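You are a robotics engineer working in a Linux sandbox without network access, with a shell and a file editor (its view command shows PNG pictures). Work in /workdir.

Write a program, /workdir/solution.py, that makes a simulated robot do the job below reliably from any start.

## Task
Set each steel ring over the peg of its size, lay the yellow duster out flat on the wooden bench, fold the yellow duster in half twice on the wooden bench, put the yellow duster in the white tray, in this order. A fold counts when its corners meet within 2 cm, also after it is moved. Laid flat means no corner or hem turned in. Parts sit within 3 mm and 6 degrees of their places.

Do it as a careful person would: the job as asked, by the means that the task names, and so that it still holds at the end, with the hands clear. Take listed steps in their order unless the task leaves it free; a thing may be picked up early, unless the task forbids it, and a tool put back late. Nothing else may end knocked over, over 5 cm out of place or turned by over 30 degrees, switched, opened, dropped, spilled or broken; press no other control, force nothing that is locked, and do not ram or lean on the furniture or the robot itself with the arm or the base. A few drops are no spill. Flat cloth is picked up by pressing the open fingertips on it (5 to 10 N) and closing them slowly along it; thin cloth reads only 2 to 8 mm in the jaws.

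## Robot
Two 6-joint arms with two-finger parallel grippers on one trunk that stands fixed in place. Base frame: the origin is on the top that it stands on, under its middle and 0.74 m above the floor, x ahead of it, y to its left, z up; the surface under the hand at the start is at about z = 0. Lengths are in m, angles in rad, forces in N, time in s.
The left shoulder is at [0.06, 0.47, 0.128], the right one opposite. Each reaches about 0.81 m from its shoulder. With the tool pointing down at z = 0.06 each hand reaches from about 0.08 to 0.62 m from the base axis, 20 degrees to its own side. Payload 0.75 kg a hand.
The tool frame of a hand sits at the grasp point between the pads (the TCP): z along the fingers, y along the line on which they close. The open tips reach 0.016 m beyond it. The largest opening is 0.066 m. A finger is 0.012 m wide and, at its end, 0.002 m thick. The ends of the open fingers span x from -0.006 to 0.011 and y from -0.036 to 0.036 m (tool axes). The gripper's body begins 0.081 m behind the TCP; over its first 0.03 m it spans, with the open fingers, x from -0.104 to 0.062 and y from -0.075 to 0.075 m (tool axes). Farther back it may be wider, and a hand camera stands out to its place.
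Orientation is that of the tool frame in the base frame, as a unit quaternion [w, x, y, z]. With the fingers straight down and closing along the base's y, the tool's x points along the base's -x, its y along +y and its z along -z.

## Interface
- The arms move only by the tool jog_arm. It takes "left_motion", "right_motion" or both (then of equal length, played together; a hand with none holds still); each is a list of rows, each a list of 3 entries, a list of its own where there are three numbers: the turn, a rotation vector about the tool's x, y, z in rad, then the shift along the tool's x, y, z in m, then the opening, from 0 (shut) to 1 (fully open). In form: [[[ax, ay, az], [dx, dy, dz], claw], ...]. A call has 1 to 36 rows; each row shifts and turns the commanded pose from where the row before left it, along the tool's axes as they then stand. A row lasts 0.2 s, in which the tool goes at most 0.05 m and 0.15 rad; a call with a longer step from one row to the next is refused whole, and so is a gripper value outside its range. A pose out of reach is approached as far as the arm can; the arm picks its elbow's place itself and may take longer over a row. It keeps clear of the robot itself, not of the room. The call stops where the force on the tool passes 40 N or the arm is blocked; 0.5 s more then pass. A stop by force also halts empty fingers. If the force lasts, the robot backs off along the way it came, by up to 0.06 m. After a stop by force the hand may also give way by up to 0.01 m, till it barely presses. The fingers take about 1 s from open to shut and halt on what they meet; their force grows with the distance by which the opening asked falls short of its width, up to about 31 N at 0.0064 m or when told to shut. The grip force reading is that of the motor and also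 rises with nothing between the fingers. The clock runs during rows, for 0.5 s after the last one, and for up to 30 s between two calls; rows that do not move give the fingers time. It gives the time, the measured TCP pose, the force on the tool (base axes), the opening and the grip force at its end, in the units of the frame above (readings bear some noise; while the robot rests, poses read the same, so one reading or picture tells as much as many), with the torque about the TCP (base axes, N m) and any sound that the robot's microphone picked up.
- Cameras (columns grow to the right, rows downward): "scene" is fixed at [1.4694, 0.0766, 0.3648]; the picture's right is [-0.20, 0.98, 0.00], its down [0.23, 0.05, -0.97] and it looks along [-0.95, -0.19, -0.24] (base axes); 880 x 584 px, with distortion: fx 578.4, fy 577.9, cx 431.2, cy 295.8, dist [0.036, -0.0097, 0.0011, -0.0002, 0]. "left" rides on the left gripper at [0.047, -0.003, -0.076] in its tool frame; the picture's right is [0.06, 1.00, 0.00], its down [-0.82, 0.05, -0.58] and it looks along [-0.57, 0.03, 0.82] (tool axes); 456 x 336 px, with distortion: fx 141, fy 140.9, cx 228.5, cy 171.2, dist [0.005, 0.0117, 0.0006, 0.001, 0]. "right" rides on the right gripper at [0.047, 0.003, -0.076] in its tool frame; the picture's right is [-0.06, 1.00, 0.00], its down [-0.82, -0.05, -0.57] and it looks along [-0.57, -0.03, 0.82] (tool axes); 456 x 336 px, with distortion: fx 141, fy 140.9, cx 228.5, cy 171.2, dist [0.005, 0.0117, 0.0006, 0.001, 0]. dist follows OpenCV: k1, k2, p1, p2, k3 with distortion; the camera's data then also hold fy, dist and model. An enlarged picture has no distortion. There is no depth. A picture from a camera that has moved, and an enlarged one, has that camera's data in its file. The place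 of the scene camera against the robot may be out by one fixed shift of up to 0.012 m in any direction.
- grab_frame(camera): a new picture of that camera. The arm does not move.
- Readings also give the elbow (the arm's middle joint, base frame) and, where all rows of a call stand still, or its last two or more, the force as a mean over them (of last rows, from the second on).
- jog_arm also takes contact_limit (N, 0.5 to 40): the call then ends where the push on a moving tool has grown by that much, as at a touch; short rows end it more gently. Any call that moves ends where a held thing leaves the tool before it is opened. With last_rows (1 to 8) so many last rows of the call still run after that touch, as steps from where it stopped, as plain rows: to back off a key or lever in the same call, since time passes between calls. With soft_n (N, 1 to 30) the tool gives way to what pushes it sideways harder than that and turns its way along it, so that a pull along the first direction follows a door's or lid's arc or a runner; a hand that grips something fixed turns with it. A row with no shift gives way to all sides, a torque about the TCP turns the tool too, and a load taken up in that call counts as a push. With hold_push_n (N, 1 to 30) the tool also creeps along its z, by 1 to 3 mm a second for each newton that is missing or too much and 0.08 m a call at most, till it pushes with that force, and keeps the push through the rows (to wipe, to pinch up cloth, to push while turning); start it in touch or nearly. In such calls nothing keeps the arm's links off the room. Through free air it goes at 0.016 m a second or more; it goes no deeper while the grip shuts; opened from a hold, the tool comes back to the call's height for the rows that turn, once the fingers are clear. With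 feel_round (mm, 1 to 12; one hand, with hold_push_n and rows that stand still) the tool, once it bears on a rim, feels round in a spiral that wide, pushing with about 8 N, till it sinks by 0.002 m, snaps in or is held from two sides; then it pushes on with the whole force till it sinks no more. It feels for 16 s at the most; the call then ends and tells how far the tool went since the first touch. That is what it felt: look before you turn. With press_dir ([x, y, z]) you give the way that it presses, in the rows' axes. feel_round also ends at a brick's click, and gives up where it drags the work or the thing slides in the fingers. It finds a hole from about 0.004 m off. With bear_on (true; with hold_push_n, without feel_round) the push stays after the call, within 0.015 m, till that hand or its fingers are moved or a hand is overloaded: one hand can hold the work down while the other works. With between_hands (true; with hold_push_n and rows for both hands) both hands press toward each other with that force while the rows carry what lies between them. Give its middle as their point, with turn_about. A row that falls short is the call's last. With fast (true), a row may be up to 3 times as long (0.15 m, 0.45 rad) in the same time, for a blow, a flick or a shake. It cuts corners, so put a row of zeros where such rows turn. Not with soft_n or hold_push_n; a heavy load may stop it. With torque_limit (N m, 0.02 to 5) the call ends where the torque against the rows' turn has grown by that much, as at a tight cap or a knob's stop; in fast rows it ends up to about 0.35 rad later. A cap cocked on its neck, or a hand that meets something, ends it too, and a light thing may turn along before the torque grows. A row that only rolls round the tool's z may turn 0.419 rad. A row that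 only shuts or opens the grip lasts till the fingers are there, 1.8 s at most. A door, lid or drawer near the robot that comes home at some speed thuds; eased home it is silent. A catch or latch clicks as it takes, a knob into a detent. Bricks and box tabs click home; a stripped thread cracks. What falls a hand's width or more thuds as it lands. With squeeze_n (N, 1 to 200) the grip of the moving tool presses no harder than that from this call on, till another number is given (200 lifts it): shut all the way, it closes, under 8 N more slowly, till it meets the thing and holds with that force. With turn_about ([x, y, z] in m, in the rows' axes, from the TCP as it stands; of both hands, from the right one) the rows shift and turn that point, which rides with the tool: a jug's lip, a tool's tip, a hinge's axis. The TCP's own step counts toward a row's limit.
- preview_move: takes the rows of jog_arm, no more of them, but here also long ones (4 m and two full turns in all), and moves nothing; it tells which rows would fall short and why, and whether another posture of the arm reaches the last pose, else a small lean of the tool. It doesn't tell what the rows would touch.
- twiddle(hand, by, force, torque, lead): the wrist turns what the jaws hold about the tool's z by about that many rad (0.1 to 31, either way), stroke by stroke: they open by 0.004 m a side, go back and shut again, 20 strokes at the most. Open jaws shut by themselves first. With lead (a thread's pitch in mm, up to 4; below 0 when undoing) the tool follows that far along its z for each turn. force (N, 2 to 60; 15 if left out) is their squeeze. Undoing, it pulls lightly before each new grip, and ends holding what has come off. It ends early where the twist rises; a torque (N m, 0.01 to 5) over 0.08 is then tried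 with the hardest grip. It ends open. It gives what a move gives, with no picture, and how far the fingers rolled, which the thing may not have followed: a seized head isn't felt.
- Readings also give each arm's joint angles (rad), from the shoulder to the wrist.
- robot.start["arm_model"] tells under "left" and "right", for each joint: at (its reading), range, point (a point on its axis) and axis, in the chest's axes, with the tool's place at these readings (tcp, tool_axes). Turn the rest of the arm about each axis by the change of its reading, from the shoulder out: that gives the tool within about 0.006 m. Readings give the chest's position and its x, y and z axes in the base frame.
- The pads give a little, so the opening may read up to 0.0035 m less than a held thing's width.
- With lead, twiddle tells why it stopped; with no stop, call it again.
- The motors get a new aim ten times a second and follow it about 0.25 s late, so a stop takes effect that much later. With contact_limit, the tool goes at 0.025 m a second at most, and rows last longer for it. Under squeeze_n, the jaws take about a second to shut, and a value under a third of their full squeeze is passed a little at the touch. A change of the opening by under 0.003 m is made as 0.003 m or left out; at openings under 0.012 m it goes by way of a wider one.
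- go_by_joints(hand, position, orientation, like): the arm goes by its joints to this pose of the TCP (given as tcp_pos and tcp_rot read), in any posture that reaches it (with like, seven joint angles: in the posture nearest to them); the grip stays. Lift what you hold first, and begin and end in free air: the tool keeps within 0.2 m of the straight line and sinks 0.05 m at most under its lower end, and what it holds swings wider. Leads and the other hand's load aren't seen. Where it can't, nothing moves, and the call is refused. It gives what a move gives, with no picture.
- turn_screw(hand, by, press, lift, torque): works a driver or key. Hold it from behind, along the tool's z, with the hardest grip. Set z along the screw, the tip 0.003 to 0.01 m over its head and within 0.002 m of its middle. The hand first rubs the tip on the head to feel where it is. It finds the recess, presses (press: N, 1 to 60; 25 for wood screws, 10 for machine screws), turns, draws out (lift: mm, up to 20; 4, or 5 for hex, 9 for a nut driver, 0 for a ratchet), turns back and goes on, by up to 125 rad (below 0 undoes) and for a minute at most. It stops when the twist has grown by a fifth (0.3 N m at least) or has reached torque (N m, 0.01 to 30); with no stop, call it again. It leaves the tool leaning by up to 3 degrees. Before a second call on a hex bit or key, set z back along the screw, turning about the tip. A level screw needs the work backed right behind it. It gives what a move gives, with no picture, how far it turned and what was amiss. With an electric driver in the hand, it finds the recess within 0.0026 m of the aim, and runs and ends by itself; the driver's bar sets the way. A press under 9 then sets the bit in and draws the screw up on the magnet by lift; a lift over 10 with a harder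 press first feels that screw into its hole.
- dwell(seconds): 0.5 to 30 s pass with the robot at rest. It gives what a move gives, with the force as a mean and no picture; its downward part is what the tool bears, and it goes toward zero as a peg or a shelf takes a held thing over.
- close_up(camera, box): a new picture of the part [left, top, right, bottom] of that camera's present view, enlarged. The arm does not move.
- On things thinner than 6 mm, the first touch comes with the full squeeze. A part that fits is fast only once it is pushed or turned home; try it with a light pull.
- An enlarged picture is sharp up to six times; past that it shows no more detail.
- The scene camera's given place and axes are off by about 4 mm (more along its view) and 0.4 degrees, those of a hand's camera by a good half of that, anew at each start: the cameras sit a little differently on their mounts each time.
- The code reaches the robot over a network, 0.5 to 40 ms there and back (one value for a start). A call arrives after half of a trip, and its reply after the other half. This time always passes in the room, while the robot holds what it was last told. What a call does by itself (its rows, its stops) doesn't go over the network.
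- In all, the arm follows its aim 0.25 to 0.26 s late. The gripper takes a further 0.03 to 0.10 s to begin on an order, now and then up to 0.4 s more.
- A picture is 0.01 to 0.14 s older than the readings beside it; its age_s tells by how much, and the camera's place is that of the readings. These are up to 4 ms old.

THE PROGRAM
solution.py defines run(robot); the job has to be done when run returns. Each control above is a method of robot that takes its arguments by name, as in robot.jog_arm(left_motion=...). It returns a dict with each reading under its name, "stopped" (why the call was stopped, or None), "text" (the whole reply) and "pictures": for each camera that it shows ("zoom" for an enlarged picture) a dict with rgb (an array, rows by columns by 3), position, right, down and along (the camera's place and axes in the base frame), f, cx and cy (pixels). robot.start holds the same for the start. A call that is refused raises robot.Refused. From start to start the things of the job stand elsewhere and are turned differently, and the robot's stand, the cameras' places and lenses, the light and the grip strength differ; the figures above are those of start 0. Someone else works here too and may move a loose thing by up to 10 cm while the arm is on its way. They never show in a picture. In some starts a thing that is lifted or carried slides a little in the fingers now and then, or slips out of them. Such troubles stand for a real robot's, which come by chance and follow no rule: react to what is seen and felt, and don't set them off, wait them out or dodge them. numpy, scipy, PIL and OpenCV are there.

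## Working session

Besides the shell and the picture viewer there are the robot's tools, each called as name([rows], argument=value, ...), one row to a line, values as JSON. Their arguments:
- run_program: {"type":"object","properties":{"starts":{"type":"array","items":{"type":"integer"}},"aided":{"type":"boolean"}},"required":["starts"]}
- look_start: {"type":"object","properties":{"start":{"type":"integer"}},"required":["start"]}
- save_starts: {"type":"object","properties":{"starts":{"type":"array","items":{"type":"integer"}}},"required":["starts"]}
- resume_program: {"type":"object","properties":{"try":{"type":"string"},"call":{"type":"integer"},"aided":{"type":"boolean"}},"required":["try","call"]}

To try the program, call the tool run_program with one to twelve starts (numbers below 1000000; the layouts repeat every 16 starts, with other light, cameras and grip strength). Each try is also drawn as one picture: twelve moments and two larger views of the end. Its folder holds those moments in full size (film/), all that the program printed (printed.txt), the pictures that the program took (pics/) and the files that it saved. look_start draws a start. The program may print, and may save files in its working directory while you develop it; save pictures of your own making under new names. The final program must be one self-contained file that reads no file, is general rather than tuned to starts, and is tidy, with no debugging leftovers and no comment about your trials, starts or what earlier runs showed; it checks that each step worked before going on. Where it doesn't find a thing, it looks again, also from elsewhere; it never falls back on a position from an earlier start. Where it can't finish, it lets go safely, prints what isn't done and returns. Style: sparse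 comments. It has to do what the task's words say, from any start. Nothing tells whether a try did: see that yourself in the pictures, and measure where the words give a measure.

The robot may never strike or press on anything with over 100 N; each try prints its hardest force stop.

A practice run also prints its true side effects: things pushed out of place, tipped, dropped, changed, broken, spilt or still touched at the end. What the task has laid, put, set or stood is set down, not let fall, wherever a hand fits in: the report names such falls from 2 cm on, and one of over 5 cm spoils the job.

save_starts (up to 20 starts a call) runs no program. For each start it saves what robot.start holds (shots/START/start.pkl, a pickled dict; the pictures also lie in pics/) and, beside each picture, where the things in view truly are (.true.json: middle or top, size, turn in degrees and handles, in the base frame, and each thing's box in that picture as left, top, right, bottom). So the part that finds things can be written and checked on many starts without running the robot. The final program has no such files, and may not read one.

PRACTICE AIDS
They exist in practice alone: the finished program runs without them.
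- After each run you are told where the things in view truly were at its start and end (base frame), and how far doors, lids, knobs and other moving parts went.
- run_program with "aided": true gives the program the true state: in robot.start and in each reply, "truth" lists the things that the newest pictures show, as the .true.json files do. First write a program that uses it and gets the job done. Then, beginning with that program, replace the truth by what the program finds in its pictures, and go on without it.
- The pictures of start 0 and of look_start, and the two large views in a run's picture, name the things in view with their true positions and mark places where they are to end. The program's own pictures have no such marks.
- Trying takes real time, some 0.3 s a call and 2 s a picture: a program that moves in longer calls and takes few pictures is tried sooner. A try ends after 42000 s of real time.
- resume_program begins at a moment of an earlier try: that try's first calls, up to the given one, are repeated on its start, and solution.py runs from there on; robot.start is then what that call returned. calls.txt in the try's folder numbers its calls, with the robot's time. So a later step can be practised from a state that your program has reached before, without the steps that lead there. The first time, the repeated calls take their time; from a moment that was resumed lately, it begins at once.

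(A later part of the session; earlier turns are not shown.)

```bash
cd /workdir; ls; wc -l src/*.py
```

```text
build.sh
exp
pics
runs
shots
solution.py
src
start0
tools_m.py
   705 src/cloth.py
   689 src/cloth_v10.py
   372 src/cloth_v2.py
   451 src/cloth_v3.py
   483 src/cloth_v4.py
   514 src/cloth_v5.py
   554 src/cloth_v6.py
   570 src/cloth_v7.py
   638 src/cloth_v8.py
   687 src/cloth_v9.py
   353 src/core.py
   152 src/core_old.py
   273 src/core_v1.py
   353 src/core_v10.py
   324 src/core_v5.py
   353 src/core_v8.py
   353 src/core_v9.py
   132 src/dev.py
   128 src/dev_v10.py
   150 src/dev_v6.py
   131 src/dev_v7.py
   114 src/dev_v8.py
   128 src/dev_v9.py
    16 src/main.py
   375 src/rings.py
   312 src/rings_v1.py
   375 src/rings_v10.py
   369 src/rings_v7.py
   370 src/rings_v8.py
   375 src/rings_v9.py
   300 src/see.py
   151 src/see_old.py
   291 src/see_v1.py
   205 src/sheet.py
   205 src/sheet_v10.py
   175 src/sheet_v7.py
   193 src/sheet_v8.py
   205 src/sheet_v9.py
 12524 total
```

```bash
cd /workdir; cat src/cloth.py
```

```text
NEAR = 0.15
AHEAD, LEFT = level(0.0), level(np.pi / 2)
LOOKOUTS = ((0.3, 0.1), (0.55, 0.1), (0.5, 0.35), (0.4, -0.15))
HOLDS = 0.0008
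RIDGE = 0.045
JUT = 0.021
# By how many millimetres each corner of the flat duster may fall short: near right, far right, far left, near left.
BLUNT = (8.0, 4.5, 7.5, 8.0)
STYLES = {"plain": (0.008, [(0.0, 0.06)]), "level": (0.0, [(0.038, 0.002), (0.05, 0.055)]),
          "topple": (0.018, [(0.015, -0.004), (0.036, -0.012), (0.04, 0.05)])}


def across(hand, corner, forward):
    """The yaw that closes the jaws along a corner's middle line and points most nearly forward."""
    yaws = heading(corner.inward) + np.array([0.5, -0.5]) * np.pi
    return max(yaws, key=lambda yaw: level(yaw) @ forward - 9 * (abs(wrap(yaw - hand.bearing(corner.tip))) > 2.6))


def tips_at(hand, point, yaw, tilt=0.0, roll=0.0, give=BOTH):
    """A pose with the lower edge of the fingertips at the point."""
    pose = hand.pose(np.array(point), yaw, tilt, TIP * UP, 0.006, roll, give)
    return moved(pose, -axes_of(pose)[:, 0] * np.clip(0.025 * pose[4], -0.005, 0.005))


def over(hand, corner, forward, depth, lean=0.0):
    """A pose with the fingertips that far inside a corner, the outer one lower by the lean."""
    yaw = across(hand, corner, forward)
    roll = lean * np.sign(level(yaw + np.pi / 2) @ corner.inward)
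    return tips_at(hand, corner.tip + depth * corner.inward, yaw, 0.0, roll, give=TILT)


def strain(hand, corner, forward):
    """How far the tool has to tilt to pinch a corner."""
    with suppress(Trouble):
        if norm((corner.tip - hand.shoulder)[:2]) > 0.21:
            return abs(over(hand, corner, forward, 0.01)[4])
    return np.pi


class Duster:
    """Lays the duster flat, folds it twice and puts it in the tray."""

    def __init__(self, body, survey, stand):
        self.body, self.survey, self.stand = body, survey, stand
        self.lane = stand[1] + 0.375
        self.spot = np.array([0.46, self.lane, 0.0])
        self.floor = {hand: 0.001 for hand in body.hands}
        self.depth = {}
        self.folds = 0
        self.smoothed = False
        self.curled = False
        self.lays = 0
        self.packets = 0
        self.failures = 0
        self.length = None
        self.targets = None
        self.hung_by = None
        self.held = None
        self.edge = None
        self.jut = JUT
        self.tray = None
        self.done = False

    def run(self):
        for _ in range(90):
            try:
                self.step(self.overview())
                self.failures = 0
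            except Trouble as trouble:
                self.failures += 1
                pass  # PRINT
                log('TROUBLE', trouble)  # dev
                self.let_go()
            if self.done:
                return

    def step(self, sheet):
        size = sides(sheet.frame())
        dev_sheet(self, sheet)  # dev
        if sheet.area > 0.9 and size.min() > 0.27 and self.failures < 2:
            self.folds = 0
            self.smooth(sheet)
        elif self.folds == 1 and size[0] < 0.19 and size[1] < 0.33 and sheet.area > 0.36 and self.failures < 2:
            self.second_fold(sheet)
        elif self.folds == 2 and size.max() < 0.21 and sheet.area > 0.17 and self.failures < 2:
            if self.in_tray(sheet.outline, 0.03).any():
                self.check(sheet)
            else:
                self.tidy(sheet)
        else:
            self.spread(sheet)

    def smooth(self, sheet):
        """Irons blunt corners, turns the duster over if they stay blunt, and folds it once it lies flat."""
        left, right = self.body.hands
        corners = self.measure(sheet)
        slack = max(0, self.lays - 3) + V.get('slack', 0)
        blunt = [index for index, corner in enumerate(corners) if corner.flaw > BLUNT[index] + 1.2 * slack]
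        straight = (sheet.area > 0.955 - 0.007 * slack and sides(corners).min() > 0.283 - 0.002 * slack
                    and max(sheet.hem(side).max() for side in range(4)) < 0.009 + 0.0015 * slack)
        if not self.smoothed:
            # The far right corner ends up hidden at the bottom, where one that has been bent turns under.
            self.curled, self.smoothed = 1 in blunt, True
            worth = [index for index in blunt if not self.curled or corners[index].flaw > 13]
            for index in worth:
                self.iron((right, left)[index // 2], corners[index])
            if worth:
                return
        if blunt or self.curled or not straight:
            self.lay_again(corners[2], corners[1], 0.004)
        else:
            self.first_fold(sheet, corners)

    def ground(self, points):
        """Height of what lies under the duster there: the bench, the red board, or the rings on their stand."""
        x, y = np.moveaxis(points[..., :2] - self.stand[:2], -1, 0)
        return np.select([(y > 0.21) | ((x < -0.07) & (y > -0.07)), y > 0.075], [0.0, BOARD], PEG_TOP)

    def look(self, spot, distance):
        hand = self.body.left
        pose = hand.pose(spot, -np.pi / 2, 0.0, eye(distance, 0.13), give=BOTH)
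        self.bring(hand, pose, 0.1, grip=JAW, hold=1)
        return self.body.picture(hand, spot, 0.75 / distance)

    def bring(self, hand, pose, height, **options):
        """Travels with one hand; the other gets out of the way unless it holds the duster."""
        if self.body.other(hand).grip > 0.1:
            self.part()
            self.body.alone(hand, pose, height, **options)
        else:
            self.body.travel({hand: pose}, height, **options)

    def part(self):
        """Draws the right hand off sideways where the two stand too close to turn."""
        left, right = self.body.hands
        gap = at(right.aim - left.aim, 0.0)
        if norm(gap) < 0.2:
            lifted = moved(right.aim, 0.02 * unit(gap) + max(0.0, 0.08 - right.aim[2]) * UP)
            self.body.move({right: [lifted, moved(lifted, -0.22 * LEFT)]})

    def overview(self):
        DEV['tag'] = f'over{self.folds}'  # dev
        for spot in (self.spot, *(at(place, 0.0) for place in LOOKOUTS)):
            with suppress(Trouble):
                for distance in ((0.5, 0.44, 0.32)[self.folds], 0.5, 0.53):
                    sheet = Sheet(self.look(spot, distance), spot, 0.3, 0.002 + 0.002 * self.folds)
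                    spot = self.spot = sheet.middle
                    if sheet.whole:
                        break
                return sheet
        raise Trouble("the duster is not to be seen")

    def inspect(self, guesses):
        """Looks straight down on {hand: corner}; gives (hand, sheet, corner) for each that shows."""
        body, found = self.body, []
        poses = {hand: hand.pose(guess.tip, -hand.sign * np.pi / 2, spot=eye(0.2, 0.05), give=BOTH) for hand, guess in guesses.items()}
        for hand, guess in guesses.items():
            other = body.other(hand)
            body.travel({hand: poses[hand], other: moved(poses[other], 0.07 * other.sign * LEFT)}, grip=JAW, hold=1)
            DEV['tag'] = f'inspect{self.folds}'  # dev
            centre = guess.tip + 0.03 * guess.inward
            sheet = Sheet(body.picture(hand, centre, 2.0), centre, 0.1, 0.002 + 0.002 * self.folds)
            found.append((hand, sheet, sheet.square(guess)))
        return [sighting for sighting in found if sighting[2]]

    def measure(self, sheet):
        """The four corners by a close look at each; the two views of them also tell the arms' errors."""
        left, right = self.body.hands
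        rough, marks, flaws = sheet.squared(), {}, {}
        for indices in ({right: 1, left: 2}, {right: 0, left: 3}):
            for hand, close, corner in self.inspect({hand: rough[index] for hand, index in indices.items()}):
                index = indices[hand]
                marks[index] = Mark(np.r_[at(corner.tip, sheet.z), 0.0], sheet.z, 0.001)
                flaws[index] = max(corner.flaw, 1000 * close.stagger(corner).min()) if self.folds else corner.flaw
                self.survey.add(close.view, marks[index], at(corner.tip, sheet.z))
                if rough[index].flaw < 99:
                    self.survey.add(sheet.view, marks[index], at(rough[index].tip, sheet.z))
        self.survey.solve()
        corners = [Corner(marks[index].place, guess.edges, flaws[index]) if index in marks else Corner(guess.tip, guess.edges, 99.0)
                   for index, guess in enumerate(rough)]
        dev_measure(self, sheet, rough, corners)  # dev
        return corners

    def follow(self, legs, **options):
        """Moves the hands that hold the duster along a list of {hand: pose}."""
        for _ in range(3):
            if self.body.move({hand: [leg[hand] for leg in legs] for hand in legs[0]}, **options):
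                return
            if self.body.stopped:
                break
            nearest = np.argmin([sum(norm((hand.now - pose)[:3]) for hand, pose in leg.items()) for leg in legs])
            legs = legs[nearest + 1:] or legs[-1:]
        raise Trouble("the duster slipped or an arm was held up")

    def sags(self):
        return {hand: np.clip(hand.aim[2] - hand.now[2], -0.005, 0.02) for hand in self.body.hands}

    def let_go(self):
        """Clears the empty hands away, lowers what the others hold and opens them."""
        body = self.body
        holding = [hand for hand in body.hands if hand.grip < 0.1]
        middle = np.mean([hand.tips for hand in holding or body.hands], 0)
        if holding and middle[2] > 0.075:
            with suppress(Trouble):
                for hand in set(body.hands) - set(holding):
                    body.travel({hand: hand.rest})
            shift = at(np.clip(middle[:2] - [0.7 * middle[2], 0], [0.2, self.lane - 0.1], [0.42, self.lane + 0.15]) - middle[:2], 0.0)
            with suppress(Trouble):
                self.follow([{hand: tips_at(hand, at(hand.tips + shift, 0.04), hand.aim[3], min(0.3, hand.aim[4])) for hand in holding}])
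            self.spot = at(middle + shift, 0.0) + 0.08 * AHEAD
        with suppress(Trouble):
            if holding:
                body.move({hand: hand.aim for hand in holding}, grip=0.03)
            for hand in body.hands:
                body.rise(hand, 0.08)
            self.part()
            if body.right.aim[1] > -0.3:
                body.travel({body.right: body.right.rest}, grip=JAW)

    def take(self, corners, forward, opening=0.033, aside=0.0):
        """Looks closely at {hand: corner} and pinches each, or the place that far along its edge."""
        body, seen, places = self.body, dict(corners), {}
        for attempt in range(3):
            looks = {}
            for hand, corner in corners.items():
                place = corner.beside(forward[hand], aside)
                centre = (place.tip + corner.tip) / 2 + 0.015 * place.inward
                looks[hand] = centre, hand.pose(centre, across(hand, place, forward[hand]), spot=eye(0.19 + aside, 0.17 + aside), give=BOTH)
            if len(looks) == 1:
                self.bring(hand, looks[hand][1], 0.09, grip=JAW, hold=1)
            else:
                body.travel({hand: pose for hand, (centre, pose) in looks.items()}, grip=JAW, hold=1)
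            for hand, corner in corners.items():
                DEV['tag'] = f"take {DEV['step']}"  # dev
                sheet = Sheet(body.picture(hand, looks[hand][0], 2.0), corner.beside(forward[hand], aside).tip, 0.12)
                seen[hand] = sheet.near(corner.tip, 0.045) or sheet.foremost(corner)
                if seen[hand] is None:
                    raise Trouble("a corner of the duster is not where it was")
                dev_tip(hand, corner, seen[hand])  # dev
                places[hand] = sheet.beside(seen[hand], forward[hand], aside)
            self.pinch({hand: places[hand] for hand in corners}, forward, opening, opening - 0.004, 0.0013, 6.5 + 1.5 * attempt)
            corners = {hand: seen[hand] for hand in corners if hand.width < HOLDS}
            if not corners:
                return seen
            opening += 0.004
        body.move({hand: hand.aim for hand in corners}, grip=0.03)
        raise Trouble("the duster cannot be pinched there")

    def press(self, poses, opening, layers, push):
        """Sets the open fingertips down at {hand: pose} until they push that hard."""
        body = self.body
        body.ease({hand: moved(pose, (0.008 + 0.003 * layers) * UP) for hand, pose in poses.items()}, 0.003, grip=opening)
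        body.move({hand: moved(hand.aim, (pose[2] + 0.001 * layers + self.floor[hand] - hand.now[2]) * UP)
                   for hand, pose in poses.items()}, speed=0.04)
        for _ in range(6):
            light = [hand for hand in poses if hand.force[2] < push]
            if light:
                body.move({hand: moved(hand.aim, -(push + 2.0 - max(2.0, hand.force[2])) / 2700 * UP) for hand in light})
        DEV['info'] = {hand: f'off {((hand.now - pose)[:3] * 1000).round(1)} roll {(hand.now - pose)[5] * 1000:.0f}/{pose[5] * 1000:.0f} tilt {pose[4]:.2f} F {hand.force[2]}' for hand, pose in poses.items()}  # dev

    def stroke(self, paths, openings):
        """Works the jaws slowly while the hands, from where they press, move as {hand: poses} do."""
        tracks = {hand: [(hand.aim + pose - path[0], opening / JAW) for pose, opening in zip(path, openings)]
                  for hand, path in paths.items()}
        if not self.body.play({hand: track[1:] + 2 * track[-1:] for hand, track in tracks.items()}):
            self.body.move({hand: hand.aim for hand in paths}, grip=openings[-1])

    def pinch(self, corners, forward, opening, depth, step, push):
        """Pushes the duster's edge up with the outer finger, which stands a step lower, shuts that far inside, and lifts."""
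        openings = np.linspace(opening, 0.0, int(opening / 0.006) + 2)
        paths = {hand: [over(hand, corner, forward[hand], np.interp(width, (0, opening), (depth, opening / 2 - 0.004)), lean=step / max(width, 0.028))
                        for width in openings] for hand, corner in corners.items()}
        self.press({hand: path[0] for hand, path in paths.items()}, opening, 1 + 2 * self.folds, push)
        for hand, path in paths.items():
            self.depth[hand] = 0.65 * opening
            if not self.folds:
                self.floor[hand] = np.clip(hand.now[2] - path[0][2] - 0.0003, self.floor[hand] - 0.006, self.floor[hand] + 0.002)
        self.stroke(paths, openings)
        self.body.move({hand: [moved(hand.aim, 0.016 * UP + 0.004 * corner.inward), moved(hand.aim, 0.05 * UP + 0.025 * corner.inward)]
                        for hand, corner in corners.items()}, speed=0.1)
        for hand in paths: dev_pinch(self.body, hand, opening, f'step {step * 1000:.1f} ' + DEV['info'][hand])  # dev

    def gather(self, hand, point, yaw, opening):
        """Pinches up what lies under the open fingers."""
        pose = tips_at(hand, point, yaw, give=TILT)
        self.body.alone(hand, moved(pose, 0.06 * UP), 0.1)
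< truncated lines 289-449 >
...corner.inward for hand, corner in corners.items()}, "topple")
        self.spot = np.array([NEAR + SIDE / 2, self.lane, 0.0])
        self.lays, self.smoothed, self.held = self.lays + 1, False, (corners[left].tip, corners[right].tip)
        for hand, sheet, corner in self.inspect(corners)[::-1]:
            dev_cloth('laid')  # dev
            self.iron(hand, corner)

    def first_fold(self, sheet, corners):
        """Pinches up a ridge across the middle, lifts it until both halves hang, and draws them down with the fold leading."""
        body, (left, right) = self.body, self.body.hands
        DEV['step'] = 'fold1'  # dev
        self.crease({hand: halving(sheet, corners, side) - 0.001 * AHEAD for hand, side in ((left, 2), (right, 0))})
        middle, half = at(left.tips + right.tips, 0.0) / 2, at(left.tips - right.tips, 0.0) / 2
        end, swing = np.array([0.41, max(0.1, self.lane - 0.02), 0.0]), np.pi / 2 - heading(half)
        length, yaws = (SIDE - RIDGE) / 2 + 0.009, {hand: hand.aim[3] for hand in body.hands}
        sags = dict.fromkeys(yaws, 0.0)

        def both(point, z, share=1.0):
            return {hand: hand.pose(at(point + hand.sign * turn(share * swing * UP) @ half, z + sags[hand] * (z > 0.02)),
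                                    yaw + share * swing, 0.0, TIP * UP, 0.01, give=ROLL) for hand, yaw in yaws.items()}

        self.follow([both(middle, length + 0.04, 0.0), both(end - 0.275 * AHEAD, length + 0.04)], speed=0.12, hold=2)
        dev_hang(self.body)  # dev
        sags = self.sags()
        self.follow([both(end - run * AHEAD, z) for run, z in ((0.265, length + 0.011), (0.2, length + 0.002), (0.125, length - 0.007),
                                                               (0.08, length - 0.028), (0.02, 0.042))], speed=0.12)
        self.set_down(both(end, 0.001), dict.fromkeys(yaws, AHEAD), "topple")
        self.folds, self.held, self.length, self.spot = 1, None, None, end - 0.07 * AHEAD

    def crease(self, places):
        """Pinches up a ridge between {hand: place}."""
        body, (left, right) = self.body, self.body.hands
        yaws = {hand: heading(hand.sign * (places[right] - places[left])) for hand in places}
        poses = {hand: tips_at(hand, place, yaws[hand], 0.0, 0.009 * np.sin(yaws[hand] - hand.bearing(place)), TILT) for hand, place in places.items()}
        body.travel({hand: moved(pose, 0.04 * UP) for hand, pose in poses.items()}, grip=RIDGE)
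        self.press(poses, RIDGE, 1, 8.0)
        self.stroke({hand: [pose] * 12 for hand, pose in poses.items()}, np.linspace(RIDGE, 0.0, 12))
        body.move({hand: moved(hand.aim, 0.06 * UP) for hand in poses}, speed=0.08)
        for hand in places: dev_pinch(self.body, hand, RIDGE, DEV['info'][hand])  # dev
        if min(left.width, right.width) < HOLDS:
            raise Trouble("the duster cannot be pinched there")

    def closely(self, guess, yaw, aside=0.0, z=0.0):
        """The sheet round a corner of the folded duster, and that corner, as the left hand sees them from close by."""
        hand, centre = self.body.left, guess.tip + 0.03 * guess.inward + aside * level(yaw)
        self.bring(hand, hand.pose(centre, yaw, spot=eye(0.2 + aside, 0.12), give=BOTH), 0.1, grip=JAW, hold=1)
        DEV['tag'] = f"take {DEV['step']}"  # dev
        sheet = Sheet(self.body.picture(hand, centre, 2.0), centre, 0.1 + aside, z + 0.002 + 0.0015 * self.folds)
        corner = sheet.square(guess)
        if corner is None:
            raise Trouble("a corner of the duster is not where it was")
        return sheet, corner

    def slide(self, point, *shifts):
        """Presses the fingertips on the folded duster at the point and draws it over the bench by each shift."""
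        body, hand = self.body, self.body.left
        poses = [tips_at(hand, place, 0.0) for place in np.cumsum([point, *shifts], 0)]
        self.bring(hand, moved(poses[0], 0.05 * UP), 0.08, grip=0.012)
        self.press({hand: poses[0]}, 0.012, 1 + 2 * self.folds, 4.0)
        dev_slide(self, 'pressed', DEV['info'][hand])  # dev
        goal, lead = hand.tips + sum(shifts), hand.aim - poses[0]
        body.move({hand: [pose + lead for pose in 2 * poses[:1] + poses]}, speed=0.08, hold_push_n=2)
        dev_slide(self, 'moved', ((goal - hand.tips) * 1000).round(1))  # dev
        if not body.stopped:
            body.shift(hand, limited(at(goal - hand.tips, 0.0), 0.02), speed=0.04, hold_push_n=2)
        hand.adrift = True
        dev_slide(self, 'mended', ((goal - hand.tips) * 1000).round(1))  # dev
        body.rise(hand, 0.06)
        self.spot = self.spot + sum(shifts)

    def see_edge(self):
        hand = self.body.left
        DEV['tag'] = 'edge'  # dev
        for place in ((0.34, 0.4), (0.3, 0.3), (0.38, 0.5)):
            spot = at(place, 0.0) + self.lane * LEFT
            self.bring(hand, hand.pose(spot, 0.0, spot=eye(0.3, 0.1), give=BOTH), 0.1, grip=JAW, hold=1)
            self.edge = find_edge(self.body.picture(hand, spot + 0.06 * LEFT, 1.8), spot + 0.06 * LEFT, 0.16)
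            log('EDGE', self.edge)  # dev
            if self.edge is not None:
                return
        raise Trouble("the edge of the bench is not to be seen")

    def second_fold(self, sheet):
        """Slides the strip until its left end juts out over the bench's edge, and folds it from there."""
        DEV['step'] = 'fold2'  # dev
        corners = sheet.squared()
        if self.length is None:
            corners = self.measure(sheet)
            excess = np.r_[sides(corners) - 2 * [SIDE / 2 + 0.001, SIDE + 0.004], corners[0].flaw / 1000, corners[3].flaw / 1000]
            if excess.max() > 0.0105 + 0.004 * max(0, self.packets - 3) ** 2:
                log('REJECT strip', excess * 1000)  # dev
                self.packets += 1
                self.spread(sheet)
                return
            self.see_tray()
            self.see_edge()
            self.length = np.clip(sides(corners)[3], SIDE - 0.01, SIDE + 0.015)
        along = unit(corners[2].tip + corners[3].tip - corners[0].tip - corners[1].tip)
        middle = (corners[0].tip + corners[1].tip + SIDE * along) / 2
        gap = self.edge + self.jut - (middle + SIDE / 2 * along)[1]
        log('GAP', round(gap * 1000), 'heading', round(np.degrees(heading(along))))  # dev
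        if abs(gap) < 0.0045:
            self.fold_over(corners, along)
            return
        clear = self.tray[0] - TRAY * abs(level(self.tray[3])).sum() - 0.03
        back = min(0.0, clear - max(corner.tip[0] for corner in corners))
        self.slide(middle + 0.06 * np.sign(gap) * along, *[back * AHEAD][:int(back < -0.005)], gap * LEFT)

    def fold_over(self, corners, along):
        """Takes the jutting hem by its faces and lays it on the other end, corner on corner."""
        body, hand = self.body, self.body.left
        yaw = heading(along) - np.pi / 2
        forward = level(yaw)
        target, seen = (self.closely(corners[index], yaw)[1] for index in (0, 3))
        end = seen.tip + (self.length - (seen.tip - target.tip) @ along) * along
        point = end + V['aside'] * forward
        point += (self.edge - point[1]) / along[1] * along
        dev_ends(self, corners, target, seen, end)  # dev
        self.clamp(point, yaw)
        held = at(hand.tips, 0.0)
        inset = ((end - held) @ along + 0.002) * along + (held - end) @ forward * forward
        dev_clamp(self, end, held)  # dev

        def arc(*legs):
            self.follow([{hand: tips_at(hand, at(held + share * (target.tip + inset - held), z), yaw, 0.0, roll)}
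                         for share, z, roll in legs], speed=0.12, hold=1)

        rolls = V['rolls']
        arc((0.005, 0.012, -1.5), (0.04, 0.034, rolls[0]), (0.17, 0.072, rolls[1]), (0.35, 0.108, rolls[2]), (0.53, 0.128, rolls[3]))
        dev_packet('mid', body, target.tip + 0.1 * along + 0.07 * forward + 0.05 * UP); DEV['tag'] = 'mid fold2'  # dev
        centre = target.tip + 0.03 * target.inward
        seen = Sheet(body.picture(hand, centre, 1.8), centre, 0.09, 0.0035).square(target)
        log('TARGET', None if seen is None else (((seen.tip - target.tip) * 1000).round(1), round(seen.flaw), seen.tip))  # dev
        target = seen or target
        arc((0.66, 0.112, rolls[4]), (0.82, 0.08, rolls[5]))
        dev_late(body, 'late', target.tip + 0.06 * along + 0.07 * forward + 0.03 * UP, centre)  # dev
        arc((0.92, 0.05, rolls[6]))
        dev_late(body, 'low', target.tip + 0.06 * along + 0.07 * forward + 0.03 * UP, centre)  # dev
        self.set_down({hand: tips_at(hand, at(target.tip + inset, 0.015), yaw, 0.0, 0.82)}, {hand: -along}, "level")
        self.targets = [target, Corner(corners[1].tip + target.tip - corners[0].tip, corners[1].edges)]
        self.folds, self.packets, self.smoothed, self.spot = 2, self.packets + 1, False, target.tip + 0.1 * target.inward

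    def clamp(self, point, yaw):
        """Comes in from beyond the bench's edge, scoops the hem up at that point of it with the lower finger, and shuts."""
        body, hand, outward = self.body, self.body.left, level(yaw + np.pi / 2)
        steps = np.linspace((-0.035, 0.062), (0.003, 0.0), 11)

        def jaws(out, z, opening):
            pose = tips_at(hand, at(point + out * outward, z + self.floor[hand]), yaw, 0.0, -1.7)
            return moved(pose, -opening / 2 * axes_of(pose)[:, 1])

        clear = jaws(0.07, 0.07, steps[0, 1])
        self.bring(hand, clear, 0.1, grip=steps[0, 1])
        for out in (0.003, 0.007, 0.011):
            path = [jaws(out, *step) for step in steps]
            body.ease({hand: jaws(0.045, *steps[0])}, 0.005, -outward)
            body.move({hand: path[0] + hand.aim - hand.now}, speed=0.05)
            dev_jaws(self, 'round', point)  # dev
            start, height = hand.aim, hand.now[2]
            self.stroke({hand: path[:6]}, steps[:6, 1])
            log('HALF', out, 'sank', round((height - hand.now[2]) * 1000, 1), 'w', round(hand.width * 1000, 1), hand.force)  # dev
            # A finger that has got under the bench's top draws the hand down.
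            if hand.now[2] > height - 0.002:
                self.stroke({hand: path[5:]}, steps[5:, 1])
                dev_jaws(self, 'shut', point)  # dev
                if HOLDS < hand.width < 0.006:
                    return
            missed = hand.width <= HOLDS
            body.move({hand: 3 * [start] + [moved(start, 0.04 * outward)]}, speed=0.08, grip=steps[0, 1])
            if missed:
                break
        body.move({hand: [moved(hand.aim, 0.03 * outward), clear]}, speed=0.1)
        self.jut = JUT if self.jut > JUT else JUT + 0.007
        raise Trouble("the duster's hem was missed")

    def leeway(self):
        """How far a fold may look out of true; after several that were, a poorer one has to do."""
        return V.get('leeway', 0.0105) + 0.004 * max(0, self.packets - 3) ** 2

    def tidy(self, sheet):
        """Smooths the packet's open corner, and stows it if its corners meet; else it has to be folded anew."""
        hand, corners = self.body.left, sheet.squared()
        DEV['step'] = 'tidy'  # dev
        close, corner = self.closely(corners[0], hand.bearing(corners[0].tip))
        stagger = close.stagger(corner)
        excess = np.r_[stagger, corner.flaw / 700, 1.4 * (sides(corners) - SIDE / 2)]
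        if self.targets:
            beyond = [(target.tip - seen.tip) @ target.edges.T for target, seen in zip(self.targets, (corner, corners[1]))]
            excess = np.r_[excess, beyond[0], 0.6 * beyond[1]]
        dev_excess(self, corner, excess, 'slid' if not self.targets else 'ironed' if self.smoothed else 'laid')  # dev
        if not self.smoothed:
            self.smoothed = True
            self.iron(hand, corner)
        elif excess.max() < self.leeway():
            self.stow(corners[2], sheet.middle)
        else:
            log('REJECT packet')  # dev
            self.spread(sheet)

    def check(self, sheet):
        """Done if the packet lies within the tray and its corners still meet."""
        self.see_tray()
        DEV['step'] = 'check'  # dev
        guess = sheet.squared()[0]
        close, corner = self.closely(guess, self.body.left.bearing(guess.tip), z=0.003)
        excess = np.r_[close.stagger(corner), corner.flaw / 700]
        dev_excess(self, corner, excess, 'stowed')  # dev
        self.done = self.in_tray(sheet.outline, 0.008).all() and excess.max() < self.leeway() + 0.004
        if not self.done:
            log('REJECT tray')  # dev
            self.spread(sheet)

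    def in_tray(self, points, margin):
        if self.tray is None:
            return np.zeros(len(points), bool)
        return abs((points - self.tray[:3]) @ turn(self.tray[3] * UP)).max(1) < TRAY + margin

    def see_tray(self):
        DEV['tag'] = 'tray'  # dev
        for place in ((0.55, self.lane + 0.25), (0.45, 0.42), (0.55, 0.1)):
            spot = at(place, 0.0)
            self.tray = find_tray(self.look(spot, 0.42), spot, 0.3)
            if self.tray is not None:
                return
        raise Trouble("the tray is not to be seen")

    def stow(self, guess, centre):
        """Shuts the jaws across the packet's closed corner and tows it along the bench and in over a corner of the tray."""
        hand, yaw = self.body.left, heading(-guess.inward)
        self.see_tray()
        DEV['step'] = 'stow'  # dev
        middle = self.tray[:3]
        way = level(self.tray[3] + np.pi / 4 + np.pi / 2 * np.round((yaw - self.tray[3] - np.pi / 4) / (np.pi / 2)))
        shift = middle - 0.27 * way - guess.tip
        if norm(shift) > 0.08:
            self.targets = None
            self.slide(centre + 0.025 * unit(shift), shift)
            return
        corner = self.closely(guess, yaw)[1]
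        pose = tips_at(hand, corner.tip + (corner.flaw / 1000 + 0.028) * corner.inward, yaw, give=TILT)
        self.press({hand: pose}, JAW, 5, 5.0)
        self.stroke({hand: [pose] * 15}, np.linspace(JAW, 0.0, 15))
        self.body.shift(hand, 0.022 * UP, speed=0.08)
        dev_pinch(self.body, hand, JAW, DEV['info'][hand]); dev_packet('up')  # dev
        if hand.width < HOLDS:
            raise Trouble("the duster cannot be pinched there")
        point = at(hand.tips, 0.0)
        tail, legs = point + 0.12 * corner.inward, []
        while (run := (point - middle) @ way) < 0.055:
            axis = heading(point - tail)
            point = point + 0.02 * level(axis + np.clip(wrap(heading(middle + (run + 0.06) * way - point) - axis), -0.8, 0.8))
            tail = point + 0.12 * unit(tail - point)
            z = np.interp(run, (-0.27, -0.21, -0.06, 0.05), (0.027, 0.052, 0.052, 0.028)) + self.floor[hand]
            legs.append({hand: tips_at(hand, at(point, z), heading(point - tail))})
        self.follow(legs, speed=0.11)
        self.set_down({hand: tips_at(hand, middle + 0.085 * way, heading(way))}, {hand: way}, "plain")
        self.spot = middle
```

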